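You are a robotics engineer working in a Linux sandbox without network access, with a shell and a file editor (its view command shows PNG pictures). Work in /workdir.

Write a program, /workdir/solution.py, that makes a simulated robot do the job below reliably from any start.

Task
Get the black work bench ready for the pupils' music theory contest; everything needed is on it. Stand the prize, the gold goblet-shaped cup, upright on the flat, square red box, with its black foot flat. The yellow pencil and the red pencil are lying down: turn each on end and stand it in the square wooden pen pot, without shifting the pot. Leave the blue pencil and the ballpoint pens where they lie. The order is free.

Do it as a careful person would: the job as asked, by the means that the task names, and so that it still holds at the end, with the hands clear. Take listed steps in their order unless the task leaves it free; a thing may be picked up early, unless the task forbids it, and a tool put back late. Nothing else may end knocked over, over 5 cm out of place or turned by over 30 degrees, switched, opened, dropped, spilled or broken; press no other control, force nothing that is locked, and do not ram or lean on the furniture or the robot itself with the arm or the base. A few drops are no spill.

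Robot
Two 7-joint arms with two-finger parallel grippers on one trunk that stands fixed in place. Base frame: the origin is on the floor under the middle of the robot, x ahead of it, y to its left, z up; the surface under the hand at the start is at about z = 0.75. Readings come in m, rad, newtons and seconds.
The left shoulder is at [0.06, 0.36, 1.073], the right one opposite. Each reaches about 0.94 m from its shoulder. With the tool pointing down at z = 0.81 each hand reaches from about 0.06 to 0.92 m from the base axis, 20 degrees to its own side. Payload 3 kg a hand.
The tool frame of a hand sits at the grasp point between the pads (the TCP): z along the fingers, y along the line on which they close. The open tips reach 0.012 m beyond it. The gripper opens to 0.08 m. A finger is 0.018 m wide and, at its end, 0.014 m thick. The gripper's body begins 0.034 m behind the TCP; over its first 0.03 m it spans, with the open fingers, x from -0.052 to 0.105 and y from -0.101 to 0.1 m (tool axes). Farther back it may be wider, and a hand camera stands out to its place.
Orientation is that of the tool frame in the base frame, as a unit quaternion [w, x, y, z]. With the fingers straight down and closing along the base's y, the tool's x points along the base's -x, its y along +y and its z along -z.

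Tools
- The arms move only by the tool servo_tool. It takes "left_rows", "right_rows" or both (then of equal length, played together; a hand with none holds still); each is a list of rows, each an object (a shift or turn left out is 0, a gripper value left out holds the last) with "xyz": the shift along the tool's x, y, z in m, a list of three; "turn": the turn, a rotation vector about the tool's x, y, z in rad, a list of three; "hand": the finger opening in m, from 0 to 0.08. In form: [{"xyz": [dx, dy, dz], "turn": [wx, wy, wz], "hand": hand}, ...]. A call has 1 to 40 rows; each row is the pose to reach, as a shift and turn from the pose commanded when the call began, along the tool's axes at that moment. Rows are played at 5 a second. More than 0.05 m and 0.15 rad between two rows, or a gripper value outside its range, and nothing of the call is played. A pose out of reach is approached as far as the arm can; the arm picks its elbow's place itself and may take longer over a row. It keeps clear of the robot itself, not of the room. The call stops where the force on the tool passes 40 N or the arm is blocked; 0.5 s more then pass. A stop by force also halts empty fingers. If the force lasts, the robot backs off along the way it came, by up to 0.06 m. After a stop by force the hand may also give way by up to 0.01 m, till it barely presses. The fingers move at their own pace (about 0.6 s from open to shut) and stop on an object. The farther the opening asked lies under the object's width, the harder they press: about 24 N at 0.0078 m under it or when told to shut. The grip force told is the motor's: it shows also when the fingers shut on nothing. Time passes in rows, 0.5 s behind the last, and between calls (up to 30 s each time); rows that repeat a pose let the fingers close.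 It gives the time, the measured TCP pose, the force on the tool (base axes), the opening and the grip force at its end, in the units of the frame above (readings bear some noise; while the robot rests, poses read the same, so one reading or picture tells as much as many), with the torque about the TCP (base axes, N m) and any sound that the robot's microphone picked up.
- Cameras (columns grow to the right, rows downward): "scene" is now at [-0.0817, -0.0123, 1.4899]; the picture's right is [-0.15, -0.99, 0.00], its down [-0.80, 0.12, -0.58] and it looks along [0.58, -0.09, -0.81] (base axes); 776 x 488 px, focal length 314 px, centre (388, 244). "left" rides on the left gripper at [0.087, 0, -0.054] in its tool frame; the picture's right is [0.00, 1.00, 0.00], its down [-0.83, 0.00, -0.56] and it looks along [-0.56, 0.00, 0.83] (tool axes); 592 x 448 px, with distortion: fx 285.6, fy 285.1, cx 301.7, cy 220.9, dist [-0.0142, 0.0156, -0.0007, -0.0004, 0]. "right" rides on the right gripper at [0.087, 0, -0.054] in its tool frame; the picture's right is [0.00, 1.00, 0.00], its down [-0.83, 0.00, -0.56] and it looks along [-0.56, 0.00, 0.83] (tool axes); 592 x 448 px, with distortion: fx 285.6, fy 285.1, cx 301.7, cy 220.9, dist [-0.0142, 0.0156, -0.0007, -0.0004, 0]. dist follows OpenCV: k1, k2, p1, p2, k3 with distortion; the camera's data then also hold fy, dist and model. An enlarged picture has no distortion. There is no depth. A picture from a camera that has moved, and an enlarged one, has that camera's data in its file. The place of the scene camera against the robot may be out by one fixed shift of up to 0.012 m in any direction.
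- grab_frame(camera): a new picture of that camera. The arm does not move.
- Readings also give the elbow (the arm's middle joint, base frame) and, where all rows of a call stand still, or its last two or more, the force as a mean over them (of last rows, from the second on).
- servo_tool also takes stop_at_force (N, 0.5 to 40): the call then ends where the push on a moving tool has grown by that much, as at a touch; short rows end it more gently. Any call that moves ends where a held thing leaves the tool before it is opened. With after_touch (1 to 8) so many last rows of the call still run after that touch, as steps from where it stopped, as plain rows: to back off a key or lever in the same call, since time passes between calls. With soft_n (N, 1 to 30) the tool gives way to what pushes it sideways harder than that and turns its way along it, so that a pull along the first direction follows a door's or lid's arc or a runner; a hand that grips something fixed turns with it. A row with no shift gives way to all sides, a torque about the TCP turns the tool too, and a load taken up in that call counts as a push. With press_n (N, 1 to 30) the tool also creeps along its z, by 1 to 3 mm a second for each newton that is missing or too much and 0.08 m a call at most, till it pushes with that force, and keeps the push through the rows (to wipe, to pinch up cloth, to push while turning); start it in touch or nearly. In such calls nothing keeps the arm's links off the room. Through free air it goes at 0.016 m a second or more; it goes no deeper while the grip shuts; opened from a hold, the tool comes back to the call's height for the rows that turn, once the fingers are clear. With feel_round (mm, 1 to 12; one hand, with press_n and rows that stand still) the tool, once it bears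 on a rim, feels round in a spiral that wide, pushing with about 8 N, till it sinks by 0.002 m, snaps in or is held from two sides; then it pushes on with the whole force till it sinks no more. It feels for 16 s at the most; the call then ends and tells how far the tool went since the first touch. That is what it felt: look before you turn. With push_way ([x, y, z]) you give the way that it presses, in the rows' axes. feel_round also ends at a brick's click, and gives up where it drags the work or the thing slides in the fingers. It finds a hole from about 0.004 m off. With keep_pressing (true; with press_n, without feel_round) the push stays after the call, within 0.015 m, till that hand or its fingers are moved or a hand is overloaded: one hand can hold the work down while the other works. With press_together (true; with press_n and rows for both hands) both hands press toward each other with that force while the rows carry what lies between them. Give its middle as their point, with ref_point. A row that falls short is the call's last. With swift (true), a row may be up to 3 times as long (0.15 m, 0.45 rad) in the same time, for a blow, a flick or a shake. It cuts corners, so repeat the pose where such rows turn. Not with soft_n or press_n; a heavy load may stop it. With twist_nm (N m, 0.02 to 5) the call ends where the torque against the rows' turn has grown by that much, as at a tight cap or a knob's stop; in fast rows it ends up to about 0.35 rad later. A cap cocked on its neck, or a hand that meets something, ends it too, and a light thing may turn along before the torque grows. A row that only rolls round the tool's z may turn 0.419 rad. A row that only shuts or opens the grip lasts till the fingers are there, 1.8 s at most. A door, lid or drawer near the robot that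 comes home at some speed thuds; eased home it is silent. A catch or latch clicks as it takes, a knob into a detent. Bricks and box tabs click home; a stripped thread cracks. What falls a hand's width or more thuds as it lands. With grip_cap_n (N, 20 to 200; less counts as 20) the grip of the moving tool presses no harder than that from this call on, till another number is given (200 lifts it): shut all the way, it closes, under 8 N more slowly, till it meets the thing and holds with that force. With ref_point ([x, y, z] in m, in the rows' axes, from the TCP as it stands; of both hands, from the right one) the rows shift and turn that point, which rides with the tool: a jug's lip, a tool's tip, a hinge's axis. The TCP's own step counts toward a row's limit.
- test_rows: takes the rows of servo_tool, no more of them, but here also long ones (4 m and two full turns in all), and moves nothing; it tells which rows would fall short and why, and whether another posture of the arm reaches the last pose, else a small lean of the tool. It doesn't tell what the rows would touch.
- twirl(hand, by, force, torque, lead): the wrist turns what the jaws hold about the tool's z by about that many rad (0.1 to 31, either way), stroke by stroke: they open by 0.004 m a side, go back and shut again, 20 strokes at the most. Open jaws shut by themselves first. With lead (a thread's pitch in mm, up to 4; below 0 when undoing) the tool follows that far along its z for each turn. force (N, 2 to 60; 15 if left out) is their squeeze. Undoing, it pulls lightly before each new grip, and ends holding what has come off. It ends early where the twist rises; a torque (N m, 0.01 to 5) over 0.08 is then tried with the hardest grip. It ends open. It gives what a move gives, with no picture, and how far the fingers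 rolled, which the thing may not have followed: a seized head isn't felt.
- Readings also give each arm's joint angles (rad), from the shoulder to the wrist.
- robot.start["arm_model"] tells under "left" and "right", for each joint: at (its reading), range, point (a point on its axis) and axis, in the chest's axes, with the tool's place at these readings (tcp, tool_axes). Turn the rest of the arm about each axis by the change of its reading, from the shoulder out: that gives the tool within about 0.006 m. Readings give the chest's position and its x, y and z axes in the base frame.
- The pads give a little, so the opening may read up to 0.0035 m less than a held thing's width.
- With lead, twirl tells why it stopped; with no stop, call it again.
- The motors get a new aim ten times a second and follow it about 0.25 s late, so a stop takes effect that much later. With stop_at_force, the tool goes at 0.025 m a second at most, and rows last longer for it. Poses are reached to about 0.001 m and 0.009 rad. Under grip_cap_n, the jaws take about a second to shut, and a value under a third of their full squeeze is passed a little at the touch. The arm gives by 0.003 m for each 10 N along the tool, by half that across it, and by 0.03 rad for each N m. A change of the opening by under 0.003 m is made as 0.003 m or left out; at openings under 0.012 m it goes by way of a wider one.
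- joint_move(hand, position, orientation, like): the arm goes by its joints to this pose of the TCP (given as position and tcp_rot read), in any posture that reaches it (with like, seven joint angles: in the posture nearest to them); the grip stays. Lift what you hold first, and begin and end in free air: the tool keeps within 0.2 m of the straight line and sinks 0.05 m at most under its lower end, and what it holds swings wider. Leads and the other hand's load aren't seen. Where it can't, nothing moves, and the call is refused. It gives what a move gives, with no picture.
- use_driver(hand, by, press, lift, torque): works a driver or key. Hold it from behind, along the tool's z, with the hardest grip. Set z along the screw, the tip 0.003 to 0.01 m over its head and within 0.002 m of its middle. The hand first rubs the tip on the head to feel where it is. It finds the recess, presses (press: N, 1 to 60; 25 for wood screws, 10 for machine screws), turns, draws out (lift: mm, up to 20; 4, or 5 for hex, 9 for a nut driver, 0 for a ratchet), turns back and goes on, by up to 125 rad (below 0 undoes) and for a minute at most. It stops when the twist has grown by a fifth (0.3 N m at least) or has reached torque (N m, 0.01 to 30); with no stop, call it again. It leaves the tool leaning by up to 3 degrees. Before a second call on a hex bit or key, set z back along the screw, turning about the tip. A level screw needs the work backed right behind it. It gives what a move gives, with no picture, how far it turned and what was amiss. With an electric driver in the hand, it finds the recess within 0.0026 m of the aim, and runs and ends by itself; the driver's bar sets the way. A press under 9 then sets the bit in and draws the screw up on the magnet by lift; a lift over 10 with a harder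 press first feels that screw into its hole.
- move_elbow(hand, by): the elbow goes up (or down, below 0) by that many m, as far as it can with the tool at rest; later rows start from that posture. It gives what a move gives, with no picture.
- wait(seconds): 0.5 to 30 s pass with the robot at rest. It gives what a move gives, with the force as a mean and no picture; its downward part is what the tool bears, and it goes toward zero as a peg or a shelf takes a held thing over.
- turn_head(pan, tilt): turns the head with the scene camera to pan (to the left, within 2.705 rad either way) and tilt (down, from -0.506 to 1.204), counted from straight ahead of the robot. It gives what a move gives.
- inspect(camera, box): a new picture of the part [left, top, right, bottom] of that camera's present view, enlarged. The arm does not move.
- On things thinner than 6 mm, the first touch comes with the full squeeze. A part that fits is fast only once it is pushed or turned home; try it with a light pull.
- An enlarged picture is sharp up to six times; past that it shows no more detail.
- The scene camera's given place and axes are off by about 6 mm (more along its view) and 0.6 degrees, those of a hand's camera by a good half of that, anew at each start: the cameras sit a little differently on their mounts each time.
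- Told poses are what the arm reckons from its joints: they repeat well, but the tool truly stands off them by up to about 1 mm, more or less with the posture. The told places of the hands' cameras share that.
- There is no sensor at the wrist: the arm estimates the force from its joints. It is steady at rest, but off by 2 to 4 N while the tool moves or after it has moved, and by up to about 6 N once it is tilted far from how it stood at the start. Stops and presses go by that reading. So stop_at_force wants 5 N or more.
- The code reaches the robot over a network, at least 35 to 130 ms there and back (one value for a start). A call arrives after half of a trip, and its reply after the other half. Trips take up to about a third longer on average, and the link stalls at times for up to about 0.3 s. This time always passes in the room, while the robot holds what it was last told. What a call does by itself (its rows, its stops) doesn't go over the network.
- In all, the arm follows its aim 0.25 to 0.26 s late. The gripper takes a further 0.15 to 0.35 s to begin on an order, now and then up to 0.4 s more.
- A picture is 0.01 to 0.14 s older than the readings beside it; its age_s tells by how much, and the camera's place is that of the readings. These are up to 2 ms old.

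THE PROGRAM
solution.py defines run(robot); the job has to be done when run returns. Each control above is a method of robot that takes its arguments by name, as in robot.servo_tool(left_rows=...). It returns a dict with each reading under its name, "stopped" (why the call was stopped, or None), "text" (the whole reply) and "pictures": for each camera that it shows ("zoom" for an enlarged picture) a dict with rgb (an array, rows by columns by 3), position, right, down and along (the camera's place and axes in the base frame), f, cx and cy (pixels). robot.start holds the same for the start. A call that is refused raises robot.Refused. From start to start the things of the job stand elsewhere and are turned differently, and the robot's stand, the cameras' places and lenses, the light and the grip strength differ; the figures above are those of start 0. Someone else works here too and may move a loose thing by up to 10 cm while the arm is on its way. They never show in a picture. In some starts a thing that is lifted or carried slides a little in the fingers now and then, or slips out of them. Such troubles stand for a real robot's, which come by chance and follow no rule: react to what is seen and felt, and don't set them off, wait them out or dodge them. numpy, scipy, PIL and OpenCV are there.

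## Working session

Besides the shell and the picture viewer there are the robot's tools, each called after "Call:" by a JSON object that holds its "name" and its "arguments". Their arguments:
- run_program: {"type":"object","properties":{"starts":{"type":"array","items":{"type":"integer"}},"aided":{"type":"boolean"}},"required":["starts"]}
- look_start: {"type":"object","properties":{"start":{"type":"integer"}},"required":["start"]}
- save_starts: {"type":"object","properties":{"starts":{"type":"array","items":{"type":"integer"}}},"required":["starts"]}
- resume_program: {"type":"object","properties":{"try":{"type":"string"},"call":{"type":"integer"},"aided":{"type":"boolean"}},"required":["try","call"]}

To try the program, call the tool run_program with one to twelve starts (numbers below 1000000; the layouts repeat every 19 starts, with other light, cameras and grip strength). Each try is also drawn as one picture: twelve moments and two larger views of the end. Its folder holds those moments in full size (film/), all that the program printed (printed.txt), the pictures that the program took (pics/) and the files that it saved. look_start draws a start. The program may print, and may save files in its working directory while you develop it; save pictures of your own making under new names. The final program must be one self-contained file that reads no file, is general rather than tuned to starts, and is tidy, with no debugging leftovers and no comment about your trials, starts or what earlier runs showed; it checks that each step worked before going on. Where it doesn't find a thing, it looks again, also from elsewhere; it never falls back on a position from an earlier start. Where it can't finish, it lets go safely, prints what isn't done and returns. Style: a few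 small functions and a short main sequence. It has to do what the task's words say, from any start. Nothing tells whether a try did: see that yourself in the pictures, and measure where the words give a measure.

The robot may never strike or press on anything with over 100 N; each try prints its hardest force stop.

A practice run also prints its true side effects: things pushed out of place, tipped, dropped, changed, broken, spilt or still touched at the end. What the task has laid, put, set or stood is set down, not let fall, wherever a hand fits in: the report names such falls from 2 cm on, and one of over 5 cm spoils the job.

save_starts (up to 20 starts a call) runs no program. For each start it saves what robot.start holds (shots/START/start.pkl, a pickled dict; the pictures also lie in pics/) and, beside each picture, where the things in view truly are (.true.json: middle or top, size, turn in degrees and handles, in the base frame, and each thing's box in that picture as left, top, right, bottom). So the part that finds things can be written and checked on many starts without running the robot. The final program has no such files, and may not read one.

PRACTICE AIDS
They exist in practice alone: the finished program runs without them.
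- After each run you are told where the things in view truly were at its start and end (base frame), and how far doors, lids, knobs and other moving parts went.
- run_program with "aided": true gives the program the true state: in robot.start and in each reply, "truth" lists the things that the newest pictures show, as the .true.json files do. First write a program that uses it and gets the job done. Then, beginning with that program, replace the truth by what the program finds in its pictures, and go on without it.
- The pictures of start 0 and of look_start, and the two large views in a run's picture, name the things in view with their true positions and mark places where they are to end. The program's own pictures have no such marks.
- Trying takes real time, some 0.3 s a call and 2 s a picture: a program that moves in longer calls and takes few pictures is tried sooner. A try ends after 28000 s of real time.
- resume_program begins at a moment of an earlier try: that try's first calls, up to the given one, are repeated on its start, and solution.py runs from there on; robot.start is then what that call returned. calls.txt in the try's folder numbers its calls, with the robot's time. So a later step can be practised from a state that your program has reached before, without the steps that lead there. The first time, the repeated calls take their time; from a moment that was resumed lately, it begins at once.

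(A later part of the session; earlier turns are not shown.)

View /workdir/runs/027_start114/film.png

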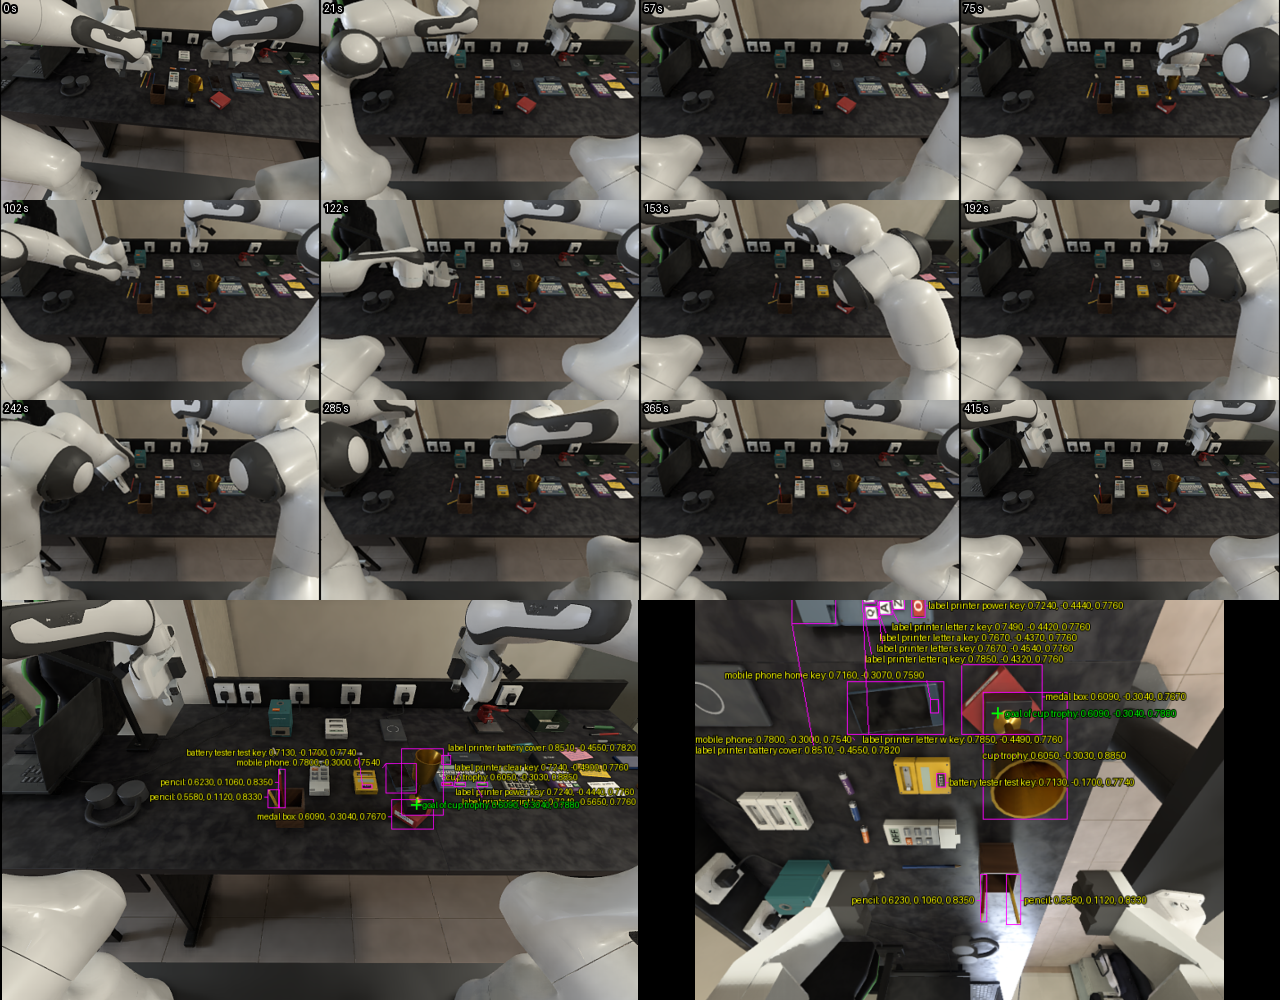

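Call:
{"name": "run_program", "arguments": {"starts": [124,125,126,127,128,129,130,131,132]}}

```text
start 124: the program ran to its end; ended at 297 s after 171 calls; force stops 0; side effects: none; picture: runs/028_start124/film.png
truly, at the start (base frame, m): cup trophy middle [0.533, 0.126, 0.85], turned -44.0 degrees; medal box middle [0.556, -0.116, 0.767], turned -71.0 degrees; pencil middle [0.81, 0.252, 0.754], turned -6.0 degrees; pen pot top [0.64, 0.13, 0.755], turned 0.0 degrees; pencil middle [0.81, 0.217, 0.754], turned -2.0 degrees; battery tester test key middle [0.763, -0.12, 0.774], slid to -0.0 (shut 0.0, open 0.003); mobile phone home key middle [0.766, -0.257, 0.759], slid to -0.0 (shut 0.0, open 0.001); battery tester middle [0.798, -0.12, 0.761], turned -90.0 degrees; mobile phone middle [0.83, -0.25, 0.754], turned -84.0 degrees; label printer power key middle [0.774, -0.394, 0.776], slid to -0.0 (shut 0.0, open 0.003); pen pot middle [0.64, 0.13, 0.795], turned 0.0 degrees; battery tester bay spring middle [0.83, -0.095, 0.768], slid to -0.0 (shut 0.0, open 0.003); label printer letter z key middle [0.799, -0.392, 0.776], slid to -0.0 (shut 0.0, open 0.003); label printer letter a key middle [0.817, -0.387, 0.776], slid to -0.0 (shut 0.0, open 0.003); label printer letter x key middle [0.799, -0.409, 0.776], slid to -0.0 (shut 0.0, open 0.003); label printer letter q key middle [0.835, -0.382, 0.776], slid to -0.0 (shut 0.0, open 0.003)
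truly, at the end (base frame, m): cup trophy middle [0.553, -0.115, 0.885], turned -45.0 degrees; medal box middle [0.556, -0.116, 0.767], turned -71.0 degrees; pencil middle [0.607, 0.156, 0.835], turned 14.0 degrees; pencil middle [0.673, 0.163, 0.835], turned -135.0 degrees; label printer power key middle [0.774, -0.394, 0.776], slid to -0.0 (shut 0.0, open 0.003); label printer clear key middle [0.774, -0.44, 0.776], slid to -0.0 (shut 0.0, open 0.003); label printer letter z key middle [0.799, -0.392, 0.776], slid to -0.0 (shut 0.0, open 0.003); label printer letter x key middle [0.799, -0.409, 0.776], slid to -0.0 (shut 0.0, open 0.003); label printer letter c key middle [0.799, -0.426, 0.776], slid to -0.0 (shut 0.0, open 0.003); label printer letter a key middle [0.817, -0.387, 0.776], slid to -0.0 (shut 0.0, open 0.003); label printer letter v key middle [0.799, -0.443, 0.776], slid to -0.0 (shut 0.0, open 0.003); label printer letter s key middle [0.817, -0.404, 0.776], slid to -0.0 (shut 0.0, open 0.003); label printer letter d key middle [0.817, -0.421, 0.776], slid to -0.0 (shut 0.0, open 0.003); label printer letter b key middle [0.799, -0.46, 0.776], slid to -0.0 (shut 0.0, open 0.003); label printer letter f key middle [0.817, -0.438, 0.776], slid to -0.0 (shut 0.0, open 0.003); label printer letter q key middle [0.835, -0.382, 0.776], slid to -0.0 (shut 0.0, open 0.003)
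truly, parts that move: battery tester test key slides from 0 (shut) to 3 (open) mm: -0 at the start, -0 to -0 on the way, -0 at the end; mobile phone home key slides from 0 (shut) to 1 (open) mm: -0 at the start, -0 to -0 on the way, -0 at the end; label printer power key slides from 0 (shut) to 3 (open) mm: -0 at the start, -0 to -0 on the way, -0 at the end; battery tester bay spring slides from 0 (shut) to 3 (open) mm: -0 at the start, -0 to -0 on the way, -0 at the end; label printer letter z key slides from 0 (shut) to 3 (open) mm: -0 at the start, -0 to -0 on the way, -0 at the end; label printer letter a key slides from 0 (shut) to 3 (open) mm: -0 at the start, -0 to -0 on the way, -0 at the end; label printer letter x key slides from 0 (shut) to 3 (open) mm: -0 at the start, -0 to -0 on the way, -0 at the end; label printer letter q key slides from 0 (shut) to 3 (open) mm: -0 at the start, -0 to -0 on the way, -0 at the end
113s While placing the yellow pencil: the yellow pencil has been moved
254s While placing the yellow pencil: stopped in row 19 (left hand): the held thing left the tool; the commanded po
296s All in place.

start 125: the program ran to its end; ended at 198 s after 124 calls; force stops 0; side effects: none; picture: runs/028_start125/film.png
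truly, at the start (base frame, m): cup trophy middle [0.493, -0.056, 0.85], turned 22.0 degrees; medal box middle [0.52, -0.324, 0.767], turned -135.0 degrees; pencil middle [0.76, 0.202, 0.754], turned -6.0 degrees; pencil middle [0.76, 0.167, 0.754], turned -2.0 degrees; pen pot middle [0.59, 0.08, 0.795], turned 0.0 degrees; battery tester test key middle [0.713, -0.17, 0.774], slid to -0.0 (shut 0.0, open 0.003); mobile phone home key middle [0.716, -0.307, 0.759], slid to -0.0 (shut 0.0, open 0.001); battery tester middle [0.748, -0.17, 0.761], turned -90.0 degrees; label printer power key middle [0.724, -0.444, 0.776], slid to -0.0 (shut 0.0, open 0.003); mobile phone middle [0.78, -0.3, 0.754], turned -84.0 degrees; label printer letter z key middle [0.749, -0.442, 0.776], slid to -0.0 (shut 0.0, open 0.003); label printer letter x key middle [0.749, -0.459, 0.776], slid to -0.0 (shut 0.0, open 0.003); label printer letter a key middle [0.767, -0.437, 0.776], slid to -0.0 (shut 0.0, open 0.003); label printer clear key middle [0.724, -0.49, 0.776], slid to -0.0 (shut 0.0, open 0.003); air conditioner remote battery cover middle [0.704, -0.01, 0.78], turned to 0.0 degrees (shut 0.0, open 115.0); label printer letter s key middle [0.767, -0.454, 0.776], slid to -0.0 (shut 0.0, open 0.003)
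truly, at the end (base frame, m): cup trophy middle [0.519, -0.326, 0.885], turned 22.0 degrees; medal box middle [0.52, -0.324, 0.767], turned -135.0 degrees; pencil middle [0.623, 0.113, 0.835], turned -129.0 degrees; pencil middle [0.557, 0.105, 0.835], turned -16.0 degrees; label printer power key middle [0.724, -0.444, 0.776], slid to -0.0 (shut 0.0, open 0.003); label printer letter z key middle [0.749, -0.442, 0.776], slid to -0.0 (shut 0.0, open 0.003); label printer letter a key middle [0.767, -0.437, 0.776], slid to -0.0 (shut 0.0, open 0.003); mobile phone home key middle [0.716, -0.307, 0.759], slid to -0.0 (shut 0.0, open 0.001); label printer letter s key middle [0.767, -0.454, 0.776], slid to -0.0 (shut 0.0, open 0.003); label printer letter q key middle [0.785, -0.432, 0.776], slid to -0.0 (shut 0.0, open 0.003); label printer letter w key middle [0.785, -0.449, 0.776], slid to -0.0 (shut 0.0, open 0.003); mobile phone middle [0.78, -0.3, 0.754], turned -84.0 degrees; battery tester test key middle [0.713, -0.17, 0.774], slid to -0.0 (shut 0.0, open 0.003); label printer battery cover middle [0.851, -0.455, 0.782], turned to 0.0 degrees (shut 0.0, open 115.0); label printer print key middle [0.724, -0.565, 0.776], slid to -0.0 (shut 0.0, open 0.003); label printer middle [0.812, -0.51, 0.771], turned -90.0 degrees
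truly, parts that move: battery tester test key slides from 0 (shut) to 3 (open) mm: -0 at the start, -0 to -0 on the way, -0 at the end; mobile phone home key slides from 0 (shut) to 1 (open) mm: -0 at the start, -0 to -0 on the way, -0 at the end; label printer power key slides from 0 (shut) to 3 (open) mm: -0 at the start, -0 to -0 on the way, -0 at the end; label printer letter z key slides from 0 (shut) to 3 (open) mm: -0 at the start, -0 to -0 on the way, -0 at the end; label printer letter x key slides from 0 (shut) to 3 (open) mm: -0 at the start, -0 to -0 on the way, -0 at the end; label printer letter a key slides from 0 (shut) to 3 (open) mm: -0 at the start, -0 to -0 on the way, -0 at the end; label printer clear key slides from 0 (shut) to 3 (open) mm: -0 at the start, -0 to -0 on the way, -0 at the end; air conditioner remote battery cover turns from 0 (shut) to 115 (open) degrees: 0 at the start, 0 to 0 on the way, 0 at the end
198s All in place.

start 126: the program ran to its end; ended at 195 s after 122 calls; force stops 0; side effects: none; picture: runs/028_start126/film.png
truly, at the start (base frame, m): cup trophy middle [0.519, -0.112, 0.85], turned -153.0 degrees; medal box middle [0.64, -0.319, 0.767], turned -131.0 degrees; pencil middle [0.81, 0.152, 0.754], turned -6.0 degrees; pencil middle [0.81, 0.117, 0.754], turned -2.0 degrees; battery tester test key middle [0.763, -0.22, 0.774], slid to -0.0 (shut 0.0, open 0.003); mobile phone home key middle [0.766, -0.357, 0.759], slid to -0.0 (shut 0.0, open 0.001); pen pot middle [0.64, 0.03, 0.795], turned 0.0 degrees; battery tester middle [0.798, -0.22, 0.761], turned -90.0 degrees; air conditioner remote battery cover middle [0.754, -0.06, 0.78], turned to 0.0 degrees (shut 0.0, open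 115.0); label printer power key middle [0.774, -0.494, 0.776], slid to -0.0 (shut 0.0, open 0.003); mobile phone middle [0.83, -0.35, 0.754], turned -84.0 degrees
truly, at the end (base frame, m): cup trophy middle [0.635, -0.318, 0.885], turned -153.0 degrees; medal box middle [0.64, -0.319, 0.767], turned -131.0 degrees; pencil middle [0.673, 0.063, 0.834], turned -126.0 degrees; pencil middle [0.607, 0.063, 0.835], turned -51.0 degrees; mobile phone home key middle [0.766, -0.357, 0.759], slid to -0.0 (shut 0.0, open 0.001); battery tester test key middle [0.763, -0.22, 0.774], slid to -0.0 (shut 0.0, open 0.003); mobile phone middle [0.83, -0.35, 0.754], turned -84.0 degrees; battery tester middle [0.798, -0.22, 0.761], turned -90.0 degrees; battery tester bay spring middle [0.83, -0.195, 0.768], slid to -0.0 (shut 0.0, open 0.003); headphones middle [0.672, 0.595, 0.77], turned 100.0 degrees; label printer battery cover middle [0.901, -0.505, 0.782], turned to 0.0 degrees (shut 0.0, open 115.0)
truly, parts that move: battery tester test key slides from 0 (shut) to 3 (open) mm: -0 at the start, -0 to -0 on the way, -0 at the end; mobile phone home key slides from 0 (shut) to 1 (open) mm: -0 at the start, -0 to -0 on the way, -0 at the end; air conditioner remote battery cover turns from 0 (shut) to 115 (open) degrees: 0 at the start, 0 to 0 on the way, 0 at the end; label printer power key slides from 0 (shut) to 3 (open) mm: -0 at the start, -0 to -0 on the way, -0 at the end; label printer letter z key slides from 0 (shut) to 3 (open) mm: -0 at the start, -0 to -0 on the way, -0 at the end; label printer letter x key slides from 0 (shut) to 3 (open) mm: -0 at the start, -0 to -0 on the way, -0 at the end; label printer clear key slides from 0 (shut) to 3 (open)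 mm: -0 at the start, -0 to -0 on the way, -0 at the end; label printer letter c key slides from 0 (shut) to 3 (open) mm: -0 at the start, -0 to -0 on the way, -0 at the end
194s All in place.

start 127: the program ran to its end; ended at 414 s after 248 calls; force stops 0; side effects: none; picture: runs/028_start127/film.png
truly, at the start (base frame, m): cup trophy middle [0.445, -0.027, 0.85], turned -118.0 degrees; medal box middle [0.462, -0.332, 0.767], turned 126.0 degrees; pencil middle [0.76, 0.202, 0.754], turned -6.0 degrees; pen pot top [0.59, 0.08, 0.755], turned 0.0 degrees; pencil middle [0.76, 0.167, 0.754], turned -2.0 degrees; pen pot middle [0.59, 0.08, 0.795], turned 0.0 degrees; battery tester test key middle [0.713, -0.17, 0.774], slid to -0.0 (shut 0.0, open 0.003); mobile phone home key middle [0.716, -0.307, 0.759], slid to -0.0 (shut 0.0, open 0.001); battery tester middle [0.748, -0.17, 0.761], turned -90.0 degrees; label printer power key middle [0.724, -0.444, 0.776], slid to -0.0 (shut 0.0, open 0.003); mobile phone middle [0.78, -0.3, 0.754], turned -84.0 degrees; battery tester bay spring middle [0.78, -0.145, 0.768], slid to -0.0 (shut 0.0, open 0.003); label printer letter z key middle [0.749, -0.442, 0.776], slid to -0.0 (shut 0.0, open 0.003); label printer letter a key middle [0.767, -0.437, 0.776], slid to -0.0 (shut 0.0, open 0.003); label printer letter x key middle [0.749, -0.459, 0.776], slid to -0.0 (shut 0.0, open 0.003); label printer clear key middle [0.724, -0.49, 0.776], slid to -0.0 (shut 0.0, open 0.003)
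truly, at the end (base frame, m): cup trophy middle [0.46, -0.329, 0.885], turned -119.0 degrees; medal box middle [0.462, -0.332, 0.767], turned 126.0 degrees; pencil middle [0.623, 0.113, 0.835], turned -133.0 degrees; pencil middle [0.557, 0.112, 0.834], turned 133.0 degrees; label printer power key middle [0.724, -0.444, 0.776], slid to -0.0 (shut 0.0, open 0.003); label printer letter z key middle [0.749, -0.442, 0.776], slid to -0.0 (shut 0.0, open 0.003); label printer letter a key middle [0.767, -0.437, 0.776], slid to -0.0 (shut 0.0, open 0.003); mobile phone home key middle [0.716, -0.307, 0.759], slid to -0.0 (shut 0.0, open 0.001); label printer letter q key middle [0.785, -0.432, 0.776], slid to -0.0 (shut 0.0, open 0.003); label printer clear key middle [0.724, -0.49, 0.776], slid to -0.0 (shut 0.0, open 0.003); label printer letter w key middle [0.785, -0.449, 0.776], slid to -0.0 (shut 0.0, open 0.003); mobile phone middle [0.78, -0.3, 0.754], turned -84.0 degrees; battery tester test key middle [0.713, -0.17, 0.774], slid to -0.0 (shut 0.0, open 0.003); label printer battery cover middle [0.851, -0.455, 0.782], turned to 0.0 degrees (shut 0.0, open 115.0); label printer print key middle [0.724, -0.565, 0.776], slid to -0.0 (shut 0.0, open 0.003); label printer middle [0.812, -0.51, 0.771], turned -90.0 degrees
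truly, parts that move: battery tester test key slides from 0 (shut) to 3 (open) mm: -0 at the start, -0 to -0 on the way, -0 at the end; mobile phone home key slides from 0 (shut) to 1 (open) mm: -0 at the start, -0 to -0 on the way, -0 at the end; label printer power key slides from 0 (shut) to 3 (open) mm: -0 at the start, -0 to -0 on the way, -0 at the end; battery tester bay spring slides from 0 (shut) to 3 (open) mm: -0 at the start, -0 to -0 on the way, -0 at the end; label printer letter z key slides from 0 (shut) to 3 (open) mm: -0 at the start, -0 to -0 on the way, -0 at the end; label printer letter a key slides from 0 (shut) to 3 (open) mm: -0 at the start, -0 to -0 on the way, -0 at the end; label printer letter x key slides from 0 (shut) to 3 (open) mm: -0 at the start, -0 to -0 on the way, -0 at the end; label printer clear key slides from 0 (shut) to 3 (open) mm: -0 at the start, -0 to -0 on the way, -0 at the end
67s While placing the cup: stopped in row 7 (right hand): the held thing left the tool; the commanded pose is now 
188s While placing the red pencil: the red pencil has been moved
320s While placing the red pencil: the red pencil is not seen in its place
413s All in place.

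start 128: the program ran to its end; ended at 195 s after 124 calls; force stops 0; side effects: none; picture: runs/028_start128/film.png
truly, at the start (base frame, m): cup trophy middle [0.669, -0.187, 0.85], turned 79.0 degrees; medal box middle [0.545, -0.221, 0.767], turned 151.0 degrees; pencil middle [0.81, 0.202, 0.754], turned -6.0 degrees; pencil middle [0.81, 0.167, 0.754], turned -2.0 degrees; pen pot middle [0.64, 0.08, 0.795], turned 0.0 degrees; battery tester test key middle [0.763, -0.17, 0.774], slid to -0.0 (shut 0.0, open 0.003); mobile phone home key middle [0.766, -0.307, 0.759], slid to -0.0 (shut 0.0, open 0.001); battery tester middle [0.798, -0.17, 0.761], turned -90.0 degrees; air conditioner remote battery cover middle [0.754, -0.01, 0.78], turned to 0.0 degrees (shut 0.0, open 115.0); mobile phone middle [0.83, -0.3, 0.754], turned -84.0 degrees; label printer power key middle [0.774, -0.444, 0.776], slid to -0.0 (shut 0.0, open 0.003); air conditioner remote timer key middle [0.802, -0.026, 0.774], slid to -0.0 (shut 0.0, open 0.003); pencil middle [0.81, 0.132, 0.754], turned 2.0 degrees; label printer letter z key middle [0.799, -0.442, 0.776], slid to -0.0 (shut 0.0, open 0.003); label printer letter a key middle [0.817, -0.437, 0.776], slid to -0.0 (shut 0.0, open 0.003); air conditioner remote swing key middle [0.826, -0.026, 0.774], slid to -0.0 (shut 0.0, open 0.003)
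truly, at the end (base frame, m): cup trophy middle [0.541, -0.222, 0.885], turned 80.0 degrees; medal box middle [0.545, -0.221, 0.767], turned 151.0 degrees; pencil middle [0.673, 0.113, 0.835], turned -141.0 degrees; pencil middle [0.607, 0.113, 0.835], turned -48.0 degrees; label printer power key middle [0.774, -0.444, 0.776], slid to -0.0 (shut 0.0, open 0.003); label printer letter z key middle [0.799, -0.442, 0.776], slid to -0.0 (shut 0.0, open 0.003); mobile phone home key middle [0.766, -0.307, 0.759], slid to -0.0 (shut 0.0, open 0.001); label printer clear key middle [0.774, -0.49, 0.776], slid to -0.0 (shut 0.0, open 0.003); label printer letter a key middle [0.817, -0.437, 0.776], slid to -0.0 (shut 0.0, open 0.003); label printer letter q key middle [0.835, -0.432, 0.776], slid to -0.0 (shut 0.0, open 0.003); battery tester test key middle [0.763, -0.17, 0.774], slid to -0.0 (shut 0.0, open 0.003); mobile phone middle [0.83, -0.3, 0.754], turned -84.0 degrees; label printer print key middle [0.774, -0.565, 0.776], slid to -0.0 (shut 0.0, open 0.003); label printer battery cover middle [0.901, -0.455, 0.782], turned to 0.0 degrees (shut 0.0, open 115.0); battery tester middle [0.798, -0.17, 0.761], turned -90.0 degrees; pen pot middle [0.64, 0.08, 0.795], turned 0.0 degrees
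truly, parts that move: battery tester test key slides from 0 (shut) to 3 (open) mm: -0 at the start, -0 to -0 on the way, -0 at the end; mobile phone home key slides from 0 (shut) to 1 (open) mm: -0 at the start, -0 to -0 on the way, -0 at the end; air conditioner remote battery cover turns from 0 (shut) to 115 (open) degrees: 0 at the start, 0 to 0 on the way, 0 at the end; label printer power key slides from 0 (shut) to 3 (open) mm: -0 at the start, -0 to -0 on the way, -0 at the end; air conditioner remote timer key slides from 0 (shut) to 3 (open) mm: -0 at the start, -0 to -0 on the way, -0 at the end; label printer letter z key slides from 0 (shut) to 3 (open) mm: -0 at the start, -0 to -0 on the way, -0 at the end; label printer letter a key slides from 0 (shut) to 3 (open) mm: -0 at the start, -0 to -0 on the way, -0 at the end; air conditioner remote swing key slides from 0 (shut) to 3 (open) mm: -0 at the start, -0 to -0 on the way, -0 at the end
195s All in place.

start 129: the program ran to its end; ended at 195 s after 122 calls; force stops 0; side effects: none; picture: runs/028_start129/film.png
truly, at the start (base frame, m): cup trophy middle [0.509, -0.083, 0.85], turned 14.0 degrees; medal box middle [0.44, -0.295, 0.767], turned 75.0 degrees; pencil middle [0.76, 0.202, 0.754], turned -6.0 degrees; pencil middle [0.76, 0.167, 0.754], turned -2.0 degrees; battery tester test key middle [0.713, -0.17, 0.774], slid to -0.0 (shut 0.0, open 0.003); mobile phone home key middle [0.716, -0.307, 0.759], slid to -0.0 (shut 0.0, open 0.001); battery tester middle [0.748, -0.17, 0.761], turned -90.0 degrees; mobile phone middle [0.78, -0.3, 0.754], turned -84.0 degrees; label printer power key middle [0.724, -0.444, 0.776], slid to -0.0 (shut 0.0, open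 0.003); battery tester bay spring middle [0.78, -0.145, 0.768], slid to -0.0 (shut 0.0, open 0.003); pen pot middle [0.59, 0.08, 0.795], turned 0.0 degrees; label printer letter z key middle [0.749, -0.442, 0.776], slid to -0.0 (shut 0.0, open 0.003); label printer letter a key middle [0.767, -0.437, 0.776], slid to -0.0 (shut 0.0, open 0.003); label printer letter x key middle [0.749, -0.459, 0.776], slid to -0.0 (shut 0.0, open 0.003); air conditioner remote battery cover middle [0.704, -0.01, 0.78], turned to 0.0 degrees (shut 0.0, open 115.0); label printer letter q key middle [0.785, -0.432, 0.776], slid to -0.0 (shut 0.0, open 0.003)
truly, at the end (base frame, m): cup trophy middle [0.437, -0.295, 0.885], turned 13.0 degrees; medal box middle [0.44, -0.295, 0.767], turned 75.0 degrees; pencil middle [0.623, 0.113, 0.835], turned -138.0 degrees; pencil middle [0.557, 0.113, 0.835], turned -49.0 degrees; label printer power key middle [0.724, -0.444, 0.776], slid to -0.0 (shut 0.0, open 0.003); label printer letter z key middle [0.749, -0.442, 0.776], slid to -0.0 (shut 0.0, open 0.003); label printer letter a key middle [0.767, -0.437, 0.776], slid to -0.0 (shut 0.0, open 0.003); mobile phone home key middle [0.716, -0.307, 0.759], slid to -0.0 (shut 0.0, open 0.001); label printer letter q key middle [0.785, -0.432, 0.776], slid to -0.0 (shut 0.0, open 0.003); label printer clear key middle [0.724, -0.49, 0.776], slid to -0.0 (shut 0.0, open 0.003); label printer letter w key middle [0.785, -0.449, 0.776], slid to -0.0 (shut 0.0, open 0.003); mobile phone middle [0.78, -0.3, 0.754], turned -84.0 degrees; battery tester test key middle [0.713, -0.17, 0.774], slid to -0.0 (shut 0.0, open 0.003); label printer battery cover middle [0.851, -0.455, 0.782], turned to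 0.0 degrees (shut 0.0, open 115.0); label printer print key middle [0.724, -0.565, 0.776], slid to -0.0 (shut 0.0, open 0.003); label printer middle [0.812, -0.51, 0.771], turned -90.0 degrees
truly, parts that move: battery tester test key slides from 0 (shut) to 3 (open) mm: -0 at the start, -0 to -0 on the way, -0 at the end; mobile phone home key slides from 0 (shut) to 1 (open) mm: -0 at the start, -0 to -0 on the way, -0 at the end; label printer power key slides from 0 (shut) to 3 (open) mm: -0 at the start, -0 to -0 on the way, -0 at the end; battery tester bay spring slides from 0 (shut) to 3 (open) mm: -0 at the start, -0 to -0 on the way, -0 at the end; label printer letter z key slides from 0 (shut) to 3 (open) mm: -0 at the start, -0 to -0 on the way, -0 at the end; label printer letter a key slides from 0 (shut) to 3 (open) mm: -0 at the start, -0 to -0 on the way, -0 at the end; label printer letter x key slides from 0 (shut) to 3 (open) mm: -0 at the start, -0 to -0 on the way, -0 at the end; air conditioner remote battery cover turns from 0 (shut) to 115 (open) degrees: 0 at the start, 0 to 0 on the way, 0 at the end
195s All in place.

start 130: the program ran to its end; ended at 202 s after 126 calls; force stops 0; side effects: none; picture: runs/028_start130/film.png
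truly, at the start (base frame, m): cup trophy middle [0.41, -0.208, 0.85], turned -38.0 degrees; medal box middle [0.57, -0.372, 0.767], turned 92.0 degrees; pencil middle [0.71, 0.202, 0.754], turned -6.0 degrees; pen pot top [0.54, 0.08, 0.755], turned 0.0 degrees; pencil middle [0.71, 0.167, 0.754], turned -2.0 degrees; pen pot middle [0.54, 0.08, 0.795], turned 0.0 degrees; battery tester test key middle [0.663, -0.17, 0.774], slid to -0.0 (shut 0.0, open 0.003); pencil middle [0.71, 0.132, 0.754], turned 2.0 degrees; mobile phone home key middle [0.666, -0.307, 0.759], slid to -0.0 (shut 0.0, open 0.001); battery tester middle [0.698, -0.17, 0.761], turned -90.0 degrees; air conditioner remote battery cover middle [0.654, -0.01, 0.78], turned to 0.0 degrees (shut 0.0, open 115.0); air conditioner remote cooler key middle [0.702, 0.006, 0.774], slid to -0.0 (shut 0.0, open 0.003); air conditioner remote warmer key middle [0.726, 0.006, 0.774], slid to -0.0 (shut 0.0, open 0.003); air conditioner remote timer key middle [0.702, -0.026, 0.774], slid to -0.0 (shut 0.0, open 0.003); mobile phone middle [0.73, -0.3, 0.754], turned -84.0 degrees; air conditioner remote power key middle [0.75, 0.006, 0.774], slid to -0.0 (shut 0.0, open 0.003)
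truly, at the end (base frame, m): cup trophy middle [0.568, -0.372, 0.885], turned -38.0 degrees; medal box middle [0.571, -0.372, 0.767], turned 91.0 degrees; pencil middle [0.573, 0.113, 0.835], turned -137.0 degrees; pen pot top [0.54, 0.08, 0.755], turned 0.0 degrees; pencil middle [0.507, 0.113, 0.835], turned -51.0 degrees; label printer power key middle [0.674, -0.444, 0.776], slid to -0.0 (shut 0.0, open 0.003); label printer letter z key middle [0.699, -0.442, 0.776], slid to -0.0 (shut 0.0, open 0.003); label printer letter a key middle [0.717, -0.437, 0.776], slid to -0.0 (shut 0.0, open 0.003); label printer letter q key middle [0.735, -0.432, 0.776], slid to -0.0 (shut 0.0, open 0.003); label printer letter w key middle [0.735, -0.449, 0.776], slid to -0.0 (shut 0.0, open 0.003); mobile phone home key middle [0.666, -0.307, 0.759], slid to -0.0 (shut 0.0, open 0.001); label printer clear key middle [0.674, -0.49, 0.776], slid to -0.0 (shut 0.0, open 0.003); mobile phone middle [0.73, -0.3, 0.754], turned -84.0 degrees; label printer battery cover middle [0.801, -0.455, 0.782], turned to 0.0 degrees (shut 0.0, open 115.0); battery tester test key middle [0.663, -0.17, 0.774], slid to -0.0 (shut 0.0, open 0.003); label printer middle [0.762, -0.51, 0.771], turned -90.0 degrees
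truly, parts that move: battery tester test key slides from 0 (shut) to 3 (open) mm: -0 at the start, -0 to -0 on the way, -0 at the end; mobile phone home key slides from 0 (shut) to 1 (open) mm: -0 at the start, -0 to -0 on the way, -0 at the end; air conditioner remote battery cover turns from 0 (shut) to 115 (open) degrees: 0 at the start, 0 to 0 on the way, 0 at the end; air conditioner remote cooler key slides from 0 (shut) to 3 (open) mm: -0 at the start, -0 to -0 on the way, -0 at the end; air conditioner remote warmer key slides from 0 (shut) to 3 (open) mm: -0 at the start, -0 to -0 on the way, -0 at the end; air conditioner remote timer key slides from 0 (shut) to 3 (open) mm: -0 at the start, -0 to -0 on the way, -0 at the end; air conditioner remote power key slides from 0 (shut) to 3 (open) mm: -0 at the start, -0 to -0 on the way, -0 at the end; air conditioner remote swing key slides from 0 (shut) to 3 (open) mm: -0 at the start, -0 to -0 on the way, -0 at the end
201s All in place.

start 131: the program ran to its end; ended at 201 s after 127 calls; force stops 0; side effects: none; picture: runs/028_start131/film.png
truly, at the start (base frame, m): cup trophy middle [0.684, -0.183, 0.85], turned 66.0 degrees; medal box middle [0.487, -0.197, 0.767], turned 179.0 degrees; pencil middle [0.81, 0.202, 0.754], turned -6.0 degrees; pen pot top [0.64, 0.08, 0.755], turned 0.0 degrees; pencil middle [0.81, 0.167, 0.754], turned -2.0 degrees; battery tester test key middle [0.763, -0.17, 0.774], slid to -0.0 (shut 0.0, open 0.003); mobile phone home key middle [0.766, -0.307, 0.759], slid to -0.0 (shut 0.0, open 0.001); battery tester middle [0.798, -0.17, 0.761], turned -90.0 degrees; label printer power key middle [0.774, -0.444, 0.776], slid to -0.0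 (shut 0.0, open 0.003); mobile phone middle [0.83, -0.3, 0.754], turned -84.0 degrees; pen pot middle [0.64, 0.08, 0.795], turned 0.0 degrees; label printer letter z key middle [0.799, -0.442, 0.776], slid to -0.0 (shut 0.0, open 0.003); label printer letter x key middle [0.799, -0.459, 0.776], slid to -0.0 (shut 0.0, open 0.003); label printer letter a key middle [0.817, -0.437, 0.776], slid to -0.0 (shut 0.0, open 0.003); label printer clear key middle [0.774, -0.49, 0.776], slid to -0.0 (shut 0.0, open 0.003); air conditioner remote battery cover middle [0.754, -0.01, 0.78], turned to 0.0 degrees (shut 0.0, open 115.0)
truly, at the end (base frame, m): cup trophy middle [0.486, -0.198, 0.885], turned 65.0 degrees; medal box middle [0.487, -0.197, 0.767], turned 179.0 degrees; pencil middle [0.673, 0.113, 0.835], turned -126.0 degrees; pencil middle [0.607, 0.107, 0.835], turned -18.0 degrees; label printer power key middle [0.774, -0.444, 0.776], slid to -0.0 (shut 0.0, open 0.003); label printer letter z key middle [0.799, -0.442, 0.776], slid to -0.0 (shut 0.0, open 0.003); mobile phone home key middle [0.766, -0.307, 0.759], slid to -0.0 (shut 0.0, open 0.001); label printer clear key middle [0.774, -0.49, 0.776], slid to -0.0 (shut 0.0, open 0.003); label printer letter a key middle [0.817, -0.437, 0.776], slid to -0.0 (shut 0.0, open 0.003); label printer letter q key middle [0.835, -0.432, 0.776], slid to -0.0 (shut 0.0, open 0.003); label printer letter w key middle [0.835, -0.449, 0.776], slid to -0.0 (shut 0.0, open 0.003); battery tester test key middle [0.763, -0.17, 0.774], slid to -0.0 (shut 0.0, open 0.003); mobile phone middle [0.83, -0.3, 0.754], turned -84.0 degrees; label printer print key middle [0.774, -0.565, 0.776], slid to -0.0 (shut 0.0, open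 0.003); label printer battery cover middle [0.901, -0.455, 0.782], turned to 0.0 degrees (shut 0.0, open 115.0); battery tester middle [0.798, -0.17, 0.761], turned -90.0 degrees
truly, parts that move: battery tester test key slides from 0 (shut) to 3 (open) mm: -0 at the start, -0 to -0 on the way, -0 at the end; mobile phone home key slides from 0 (shut) to 1 (open) mm: -0 at the start, -0 to -0 on the way, -0 at the end; label printer power key slides from 0 (shut) to 3 (open) mm: -0 at the start, -0 to -0 on the way, -0 at the end; label printer letter z key slides from 0 (shut) to 3 (open) mm: -0 at the start, -0 to -0 on the way, -0 at the end; label printer letter x key slides from 0 (shut) to 3 (open) mm: -0 at the start, -0 to -0 on the way, -0 at the end; label printer letter a key slides from 0 (shut) to 3 (open) mm: -0 at the start, -0 to -0 on the way, -0 at the end; label printer clear key slides from 0 (shut) to 3 (open) mm: -0 at the start, -0 to -0 on the way, -0 at the end; air conditioner remote battery cover turns from 0 (shut) to 115 (open) degrees: 0 at the start, 0 to 0 on the way, 0 at the end
201s All in place.

start 132: the program ran to its end; ended at 204 s after 125 calls; force stops 1, the hardest at 40 N; side effects: none; picture: runs/028_start132/film.png
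truly, at the start (base frame, m): cup trophy middle [0.413, -0.003, 0.85], turned 39.0 degrees; medal box middle [0.391, -0.248, 0.767], turned -68.0 degrees; pencil middle [0.71, 0.202, 0.754], turned -6.0 degrees; pencil middle [0.71, 0.167, 0.754], turned -2.0 degrees; battery tester test key middle [0.663, -0.17, 0.774], slid to -0.0 (shut 0.0, open 0.003); pen pot middle [0.54, 0.08, 0.795], turned 0.0 degrees; air conditioner remote battery cover middle [0.654, -0.01, 0.78], turned to 0.0 degrees (shut 0.0, open 115.0); battery tester middle [0.698, -0.17, 0.761], turned -90.0 degrees; air conditioner remote timer key middle [0.702, -0.026, 0.774], slid to -0.0 (shut 0.0, open 0.003); battery tester bay spring middle [0.73, -0.145, 0.768], slid to -0.0 (shut 0.0, open 0.003); air conditioner remote cooler key middle [0.702, 0.006, 0.774], slid to -0.0 (shut 0.0, open 0.003); air conditioner remote swing key middle [0.726, -0.026, 0.774], slid to -0.0 (shut 0.0, open 0.003); air conditioner remote warmer key middle [0.726, 0.006, 0.774], slid to -0.0 (shut 0.0, open 0.003); air conditioner remote middle [0.72, -0.01, 0.761], turned -90.0 degrees; mobile phone home key middle [0.666, -0.307, 0.759], slid to -0.0 (shut 0.0, open 0.001); air conditioner remote mode key middle [0.75, -0.026, 0.774], slid to -0.0 (shut 0.0, open 0.003)
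truly, at the end (base frame, m): cup trophy middle [0.388, -0.248, 0.885], turned 40.0 degrees; medal box middle [0.391, -0.248, 0.767], turned -68.0 degrees; pencil middle [0.573, 0.113, 0.835], turned -134.0 degrees; pencil middle [0.507, 0.113, 0.835], turned -49.0 degrees; label printer power key middle [0.674, -0.444, 0.776], slid to -0.0 (shut 0.0, open 0.003); label printer letter z key middle [0.699, -0.442, 0.776], slid to -0.0 (shut 0.0, open 0.003); label printer letter a key middle [0.717, -0.437, 0.776], slid to -0.0 (shut 0.0, open 0.003); label printer letter q key middle [0.735, -0.432, 0.776], slid to -0.0 (shut 0.0, open 0.003); label printer letter w key middle [0.735, -0.449, 0.776], slid to -0.0 (shut 0.0, open 0.003); mobile phone home key middle [0.666, -0.307, 0.759], slid to -0.0 (shut 0.0, open 0.001); mobile phone middle [0.73, -0.3, 0.754], turned -84.0 degrees; label printer battery cover middle [0.801, -0.455, 0.782], turned to 0.0 degrees (shut 0.0, open 115.0); battery tester test key middle [0.663, -0.17, 0.774], slid to -0.0 (shut 0.0, open 0.003); label printer middle [0.762, -0.51, 0.771], turned -90.0 degrees; label printer print key middle [0.674, -0.565, 0.776], slid to -0.0 (shut 0.0, open 0.003); battery tester middle [0.698, -0.17, 0.761], turned -90.0 degrees
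truly, parts that move: battery tester test key slides from 0 (shut) to 3 (open) mm: -0 at the start, -0 to -0 on the way, -0 at the end; air conditioner remote battery cover turns from 0 (shut) to 115 (open) degrees: 0 at the start, 0 to 0 on the way, 0 at the end; air conditioner remote timer key slides from 0 (shut) to 3 (open) mm: -0 at the start, -0 to -0 on the way, -0 at the end; battery tester bay spring slides from 0 (shut) to 3 (open) mm: -0 at the start, -0 to -0 on the way, -0 at the end; air conditioner remote cooler key slides from 0 (shut) to 3 (open) mm: -0 at the start, -0 to -0 on the way, -0 at the end; air conditioner remote swing key slides from 0 (shut) to 3 (open) mm: -0 at the start, -0 to -0 on the way, -0 at the end; air conditioner remote warmer key slides from 0 (shut) to 3 (open) mm: -0 at the start, -0 to -0 on the way, -0 at the end; mobile phone home key slides from 0 (shut) to 1 (open) mm: -0 at the start, -0 to -0 on the way, -0 at the end
204s All in place.
```

```bash
cd /workdir && grep -l "placing the cup" runs/*/log.txt runs/*/printed.txt 2>/dev/null | head -20; grep -h "placing the cup" runs/*/log.txt | cut -c1-140 | sort | uniq -c
```

```text
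runs/013_start12/log.txt
runs/013_start7/log.txt
runs/028_start127/log.txt
runs/013_start12/printed.txt
runs/013_start7/printed.txt
runs/028_start127/printed.txt
      3 PRINT While placing the cup: stopped in row 6 (right hand): the held thing left the tool; the commanded pose is now the measured one
      1 PRINT While placing the cup: stopped in row 7 (right hand): the held thing left the tool; the commanded pose is now the measured one
      1 PRINT While placing the cup: stopped in row 8 (right hand): the held thing left the tool; the commanded pose is now the measured one
```

```bash
cd /workdir && echo == 132; grep -n -B3 -A3 -E "passed|force on the tool" runs/028_start132/log.txt | grep -v "see " | cut -c1-250 | tail -30; echo == 124; grep -B8 -A22 "left the tool" runs/028_start124/log.txt | grep -E "see.*yellow| l |PRINT" | cut -c1-200 | head -16
```

```text
== 132
36-44 77.5 r 3 [ 0.3877 -0.2481  0.9767] [0.5 0.1 0.8] F [-0.4, 0.5, -2.6] w 0.0686 23.0 q [ 1.4 -1.  -1.1  2.7 -0.9  1.2  1. ]   
37:45 80.5 r 15 [ 0.3881 -0.2479  0.9601] [0.5 0.1 0.7] F [-1.7, -1.0, -1.7] w 0.0686 22.9 q [ 1.4 -1.  -1.2  2.8 -1.   1.2  1. ] 7 stopped in row 12 (right hand): the force on the tool changed by as much as was asked; the commanded pose now  
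38:46 81.9 r 7 [ 0.3884 -0.2482  0.9587] [0.5 0.1 0.7] F [-0.8, -1.5, -2.6] w 0.0683 21.9 q [ 1.4 -1.  -1.2  2.8 -1.   1.2  1. ] 7 stopped in row 4 (right hand): the force on the tool changed by as much as was asked; the commanded pose now l 
39-47 83.3 r 2 [ 0.3872 -0.2478  0.9592] [0.5 0.1 0.7] F [-0.5, -1.5, 0.7] w 0.0799 0.0 q [ 1.4 -1.  -1.2  2.8 -1.   1.2  1. ]   
40-48 85.3 r 7 [ 0.3876 -0.2483  1.0092] [0.3 0.1 0.8] F [0.5, -0.4, -0.2] w 0.0799 0.0 q [ 1.4 -1.  -1.   2.7 -0.9  1.3  1. ]   
41-49 87.8 l 0 [0.6601 0.3598 1.1301] [-90.2   5.    0. ] F [0.4, 1.0, 0.4] w 0.0799 0.1 q [-1.2  0.5  1.4  1.7 -0.4  1.3 -1.3]   
--
67-76 test 12 ok
68-77 125.0 l 3 [0.569  0.1196 1.0009] [105.1 -76.7   3.5] F [-1.9, 1.4, 1.2] w 0.0073 23.0 q [-1.2  1.   1.5  2.4  1.1  0.3  0.8]   
69-78 129.4 l 19 [0.5683 0.1193 0.9106] [105.2 -76.7   3.5] F [-2.6, 0.9, 2.5] w 0.0073 23.3 q [-1.1  1.2  1.4  2.4  1.1  0.2  0.6] 7  
70:79 133.8 l 22 [0.5683 0.1188 0.8824] [105.1 -76.7   3.5] F [-0.7, 1.6, 1.6] w 0.0073 23.0 q [-1.1  1.2  1.3  2.3  1.1  0.2  0.6] 7 stopped in row 19 (left hand): the force on the tool changed by as much as was asked; the commanded pose now l 
71:80 134.9 l 7 [0.5686 0.1193 0.8823] [105.1 -77.    3.4] F [-0.6, 1.1, 1.3] w 0.0073 23.0 q [-1.1  1.2  1.3  2.3  1.1  0.2  0.6] 7 stopped in row 3 (left hand): the force on the tool changed by as much as was asked; the commanded pose now li 
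72-81 136.3 l 2 [0.5686 0.1193 0.8823] [105.2 -76.9   3.4] F [-0.8, 1.1, 0.7] w 0.036 0.1 q [-1.1  1.2  1.3  2.3  1.1  0.2  0.6]   
73-82 138.3 l 7 [0.5535 0.176  0.8953] [105.  -77.    3.5] F [-1.0, 0.6, 0.9] w 0.036 0.1 q [-1.2  1.1  1.3  2.4  1.   0.4  0.6]   
74-83 140.9 l 10 [0.554  0.1751 1.1208] [105.2 -76.9   3.4] F [-1.4, 0.8, 1.2] w 0.036 0.0 q [-1.6  0.8  1.9  2.5  1.   0.5  1.2]   
--
94-103 166.8 l 3 [0.6643 0.1694 0.8037] [-3.1  7.7 -0.1] F [0.5, -1.3, -0.1] w 0.0201 0.0 q [-0.3  0.8  0.6  1.9 -0.8  0.6  0.8]   
95:104 169.6 l 10 [0.6653 0.1694 0.7637] [-3.1  8.  -0. ] F [-0.3, 0.7, 1.7] w 0.0201 0.1 q [-0.3  0.8  0.6  1.9 -0.9  0.5  0.8] 7 stopped in row 10 (left hand): the force on the tool passed its limit at 40 N (the readings are from after the 
96-105 171.4 l 2 [0.6653 0.1694 0.7637] [-3.1  8.1 -0. ] F [-0.5, 0.7, 3.8] w 0.0201 0.3 q [-0.3  0.8  0.6  1.9 -0.9  0.5  0.8] 7  
97-106 172.8 l 2 [0.6644 0.169  0.7638] [-3.1  8.1 -0. ] F [-2.2, 0.9, 5.8] w 0.0073 23.0 q [-0.3  0.8  0.6  1.9 -0.9  0.5  0.9]   
98-107 test 12 ok
--
102-112 test 12 ok
103-113 181.8 l 3 [0.5055 0.1176 0.9982] [105.1 -85.8  -2.5] F [-1.2, 0.6, 0.9] w 0.0073 23.4 q [-1.3  1.   1.6  2.5  1.5  0.4  0.3]   
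104-114 186.4 l 20 [0.5051 0.1169 0.9074] [105.2 -85.8  -2.4] F [-1.3, 0.9, 2.0] w 0.0073 23.3 q [-1.2  1.1  1.3  2.5  1.5  0.5  0.1] 7  
105:115 190.7 l 22 [0.5048 0.1169 0.8795] [105.2 -85.8  -2.4] F [-1.5, 0.1, 2.7] w 0.0073 23.6 q [-1.1  1.1  1.2  2.4  1.5  0.5  0.1] 7 stopped in row 18 (left hand): the force on the tool changed by as much as was asked; the commanded pose now l 
106:116 191.8 l 8 [0.5057 0.1166 0.8793] [105.1 -85.7  -2.4] F [-2.1, 0.3, 2.2] w 0.0073 23.1 q [-1.1  1.1  1.2  2.4  1.5  0.5  0.1] 7 stopped in row 3 (left hand): the force on the tool changed by as much as was asked; the commanded pose now li 
107-117 193.2 l 2 [0.5056 0.1176 0.8794] [105.1 -85.8  -2.5] F [-1.8, 0.4, 2.5] w 0.036 0.0 q [-1.1  1.1  1.2  2.4  1.5  0.5  0.1]   
108-118 195.0 l 6 [0.4891 0.1749 0.8836] [105.2 -85.8  -2.4] F [-1.8, 0.0, 2.8] w 0.036 0.3 q [-1.3  1.   1.2  2.5  1.3  0.6  0.2]   
109-119 197.6 l 10 [0.4893 0.1745 1.1201] [105.2 -85.6  -2.4] F [-0.6, 1.3, 1.2] w 0.036 0.0 q [-1.8  0.9  2.   2.7  1.3  0.6  0.8]   
== 124
140 240.5 l 10 [0.8303 0.2956 0.7651] [-4.9 14.9  0.2] F [0.3, 0.1, 1.1] w 0.0198 0.0 q [-0.3  1.1  0.5  1.3 -0.7  0.6  0.4] 7  
141 241.9 l 2 [0.8305 0.2947 0.7652] [-5.  15.1  0.1] F [-0.1, -2.3, 2.2] w 0.0069 33.6 q [-0.3  1.1  0.5  1.3 -0.7  0.6  0.4]   
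143 247.4 l 23 [0.6059 0.1706 0.9977] [102.3 -79.2  -2.6] F [3.5, 0.3, 1.9] w 0.0069 33.2 q [-1.2  0.8  1.4  2.3  1.1  0.6  0.7]   
     see 59 yellow [0.6113 0.1562 0.9372] lean 3 hd 149 149/134/159  0.3s
148 250.0 l 3 [0.606  0.1723 1.0027] [105.  -80.6  -2.2] F [2.3, -0.6, 1.2] w 0.0069 32.7 q [-1.2  0.8  1.4  2.3  1.2  0.6  0.7]   
149 254.1 l 19 [0.6063 0.1725 0.9178] [105.  -80.6  -2.2] F [1.0, -0.4, 2.8] w 0.0 25.3 q [-1.1  1.   1.2  2.3  1.2  0.5  0.5] 7 stopped in row 19 (left hand): the held thing left the tool; the comman
PRINT While placing the yellow pencil: stopped in row 19 (left hand): the held thing left the tool; the commanded pose is now the measured one
150 255.7 l 2 [0.6064 0.1723 0.9176] [105.  -80.6  -2.2] F [0.9, -0.4, 2.9] w 0.036 0.1 q [-1.1  1.   1.2  2.3  1.2  0.5  0.5]   
151 258.2 l 9 [0.6056 0.1718 1.1203] [105.1 -80.5  -2.2] F [1.9, -0.7, 1.3] w 0.036 0.0 q [-1.4  0.7  1.7  2.3  1.2  0.6  0.9]   
152 262.1 l 0 [0.6604 0.3599 1.1296] [-90.1   4.8  -0.1] F [0.2, 0.4, 0.2] w 0.036 0.0 q [-1.2  0.5  1.4  1.7 -0.4  1.3 -1.3]   
153 263.3 l 3 [0.6591 0.3598 1.1308] [-90.    5.3  -0.1] F [-0.3, 0.5, 0.2] w 0.036 0.0 q [-1.2  0.5  1.4  1.7 -0.4  1.3 -1.3]   
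155 269.5 l 15 [0.5207 0.1501 1.129 ] [0.4 5.4 0.2] F [0.9, 0.5, -0.1] w 0.036 0.1 q [-1.9  0.3  2.4  2.2 -0.3  1.1  0.6]   
157 273.3 l 15 [0.68   0.159  1.0991] [-80.4 -30.1  -0.5] F [-0.4, 1.7, -0.2] w 0.036 0.0 q [-2.1 -0.7  2.3  1.3 -0.   1.6 -1.2]   
159 277.2 l 15 [0.7595 0.1409 1.1208] [-165.1  -30.1    0.2] F [-0.6, 0.5, -0.4] w 0.036 0.1 q [-2.2 -0.4  2.4  1.6 -0.   0.7 -2.5]   
161 280.9 l 14 [0.6594 0.3592 1.13  ] [-89.9   4.8   0.1] F [-0.4, -0.7, 0.6] w 0.036 0.0 q [-2.3 -0.2  2.2  1.8  0.3  1.3 -1.7]   
     see 68 yellow [0.6087 0.157  0.8292] lean 7 hd -165 82/101/108/85/86/40/0/72/75  2.1s
```

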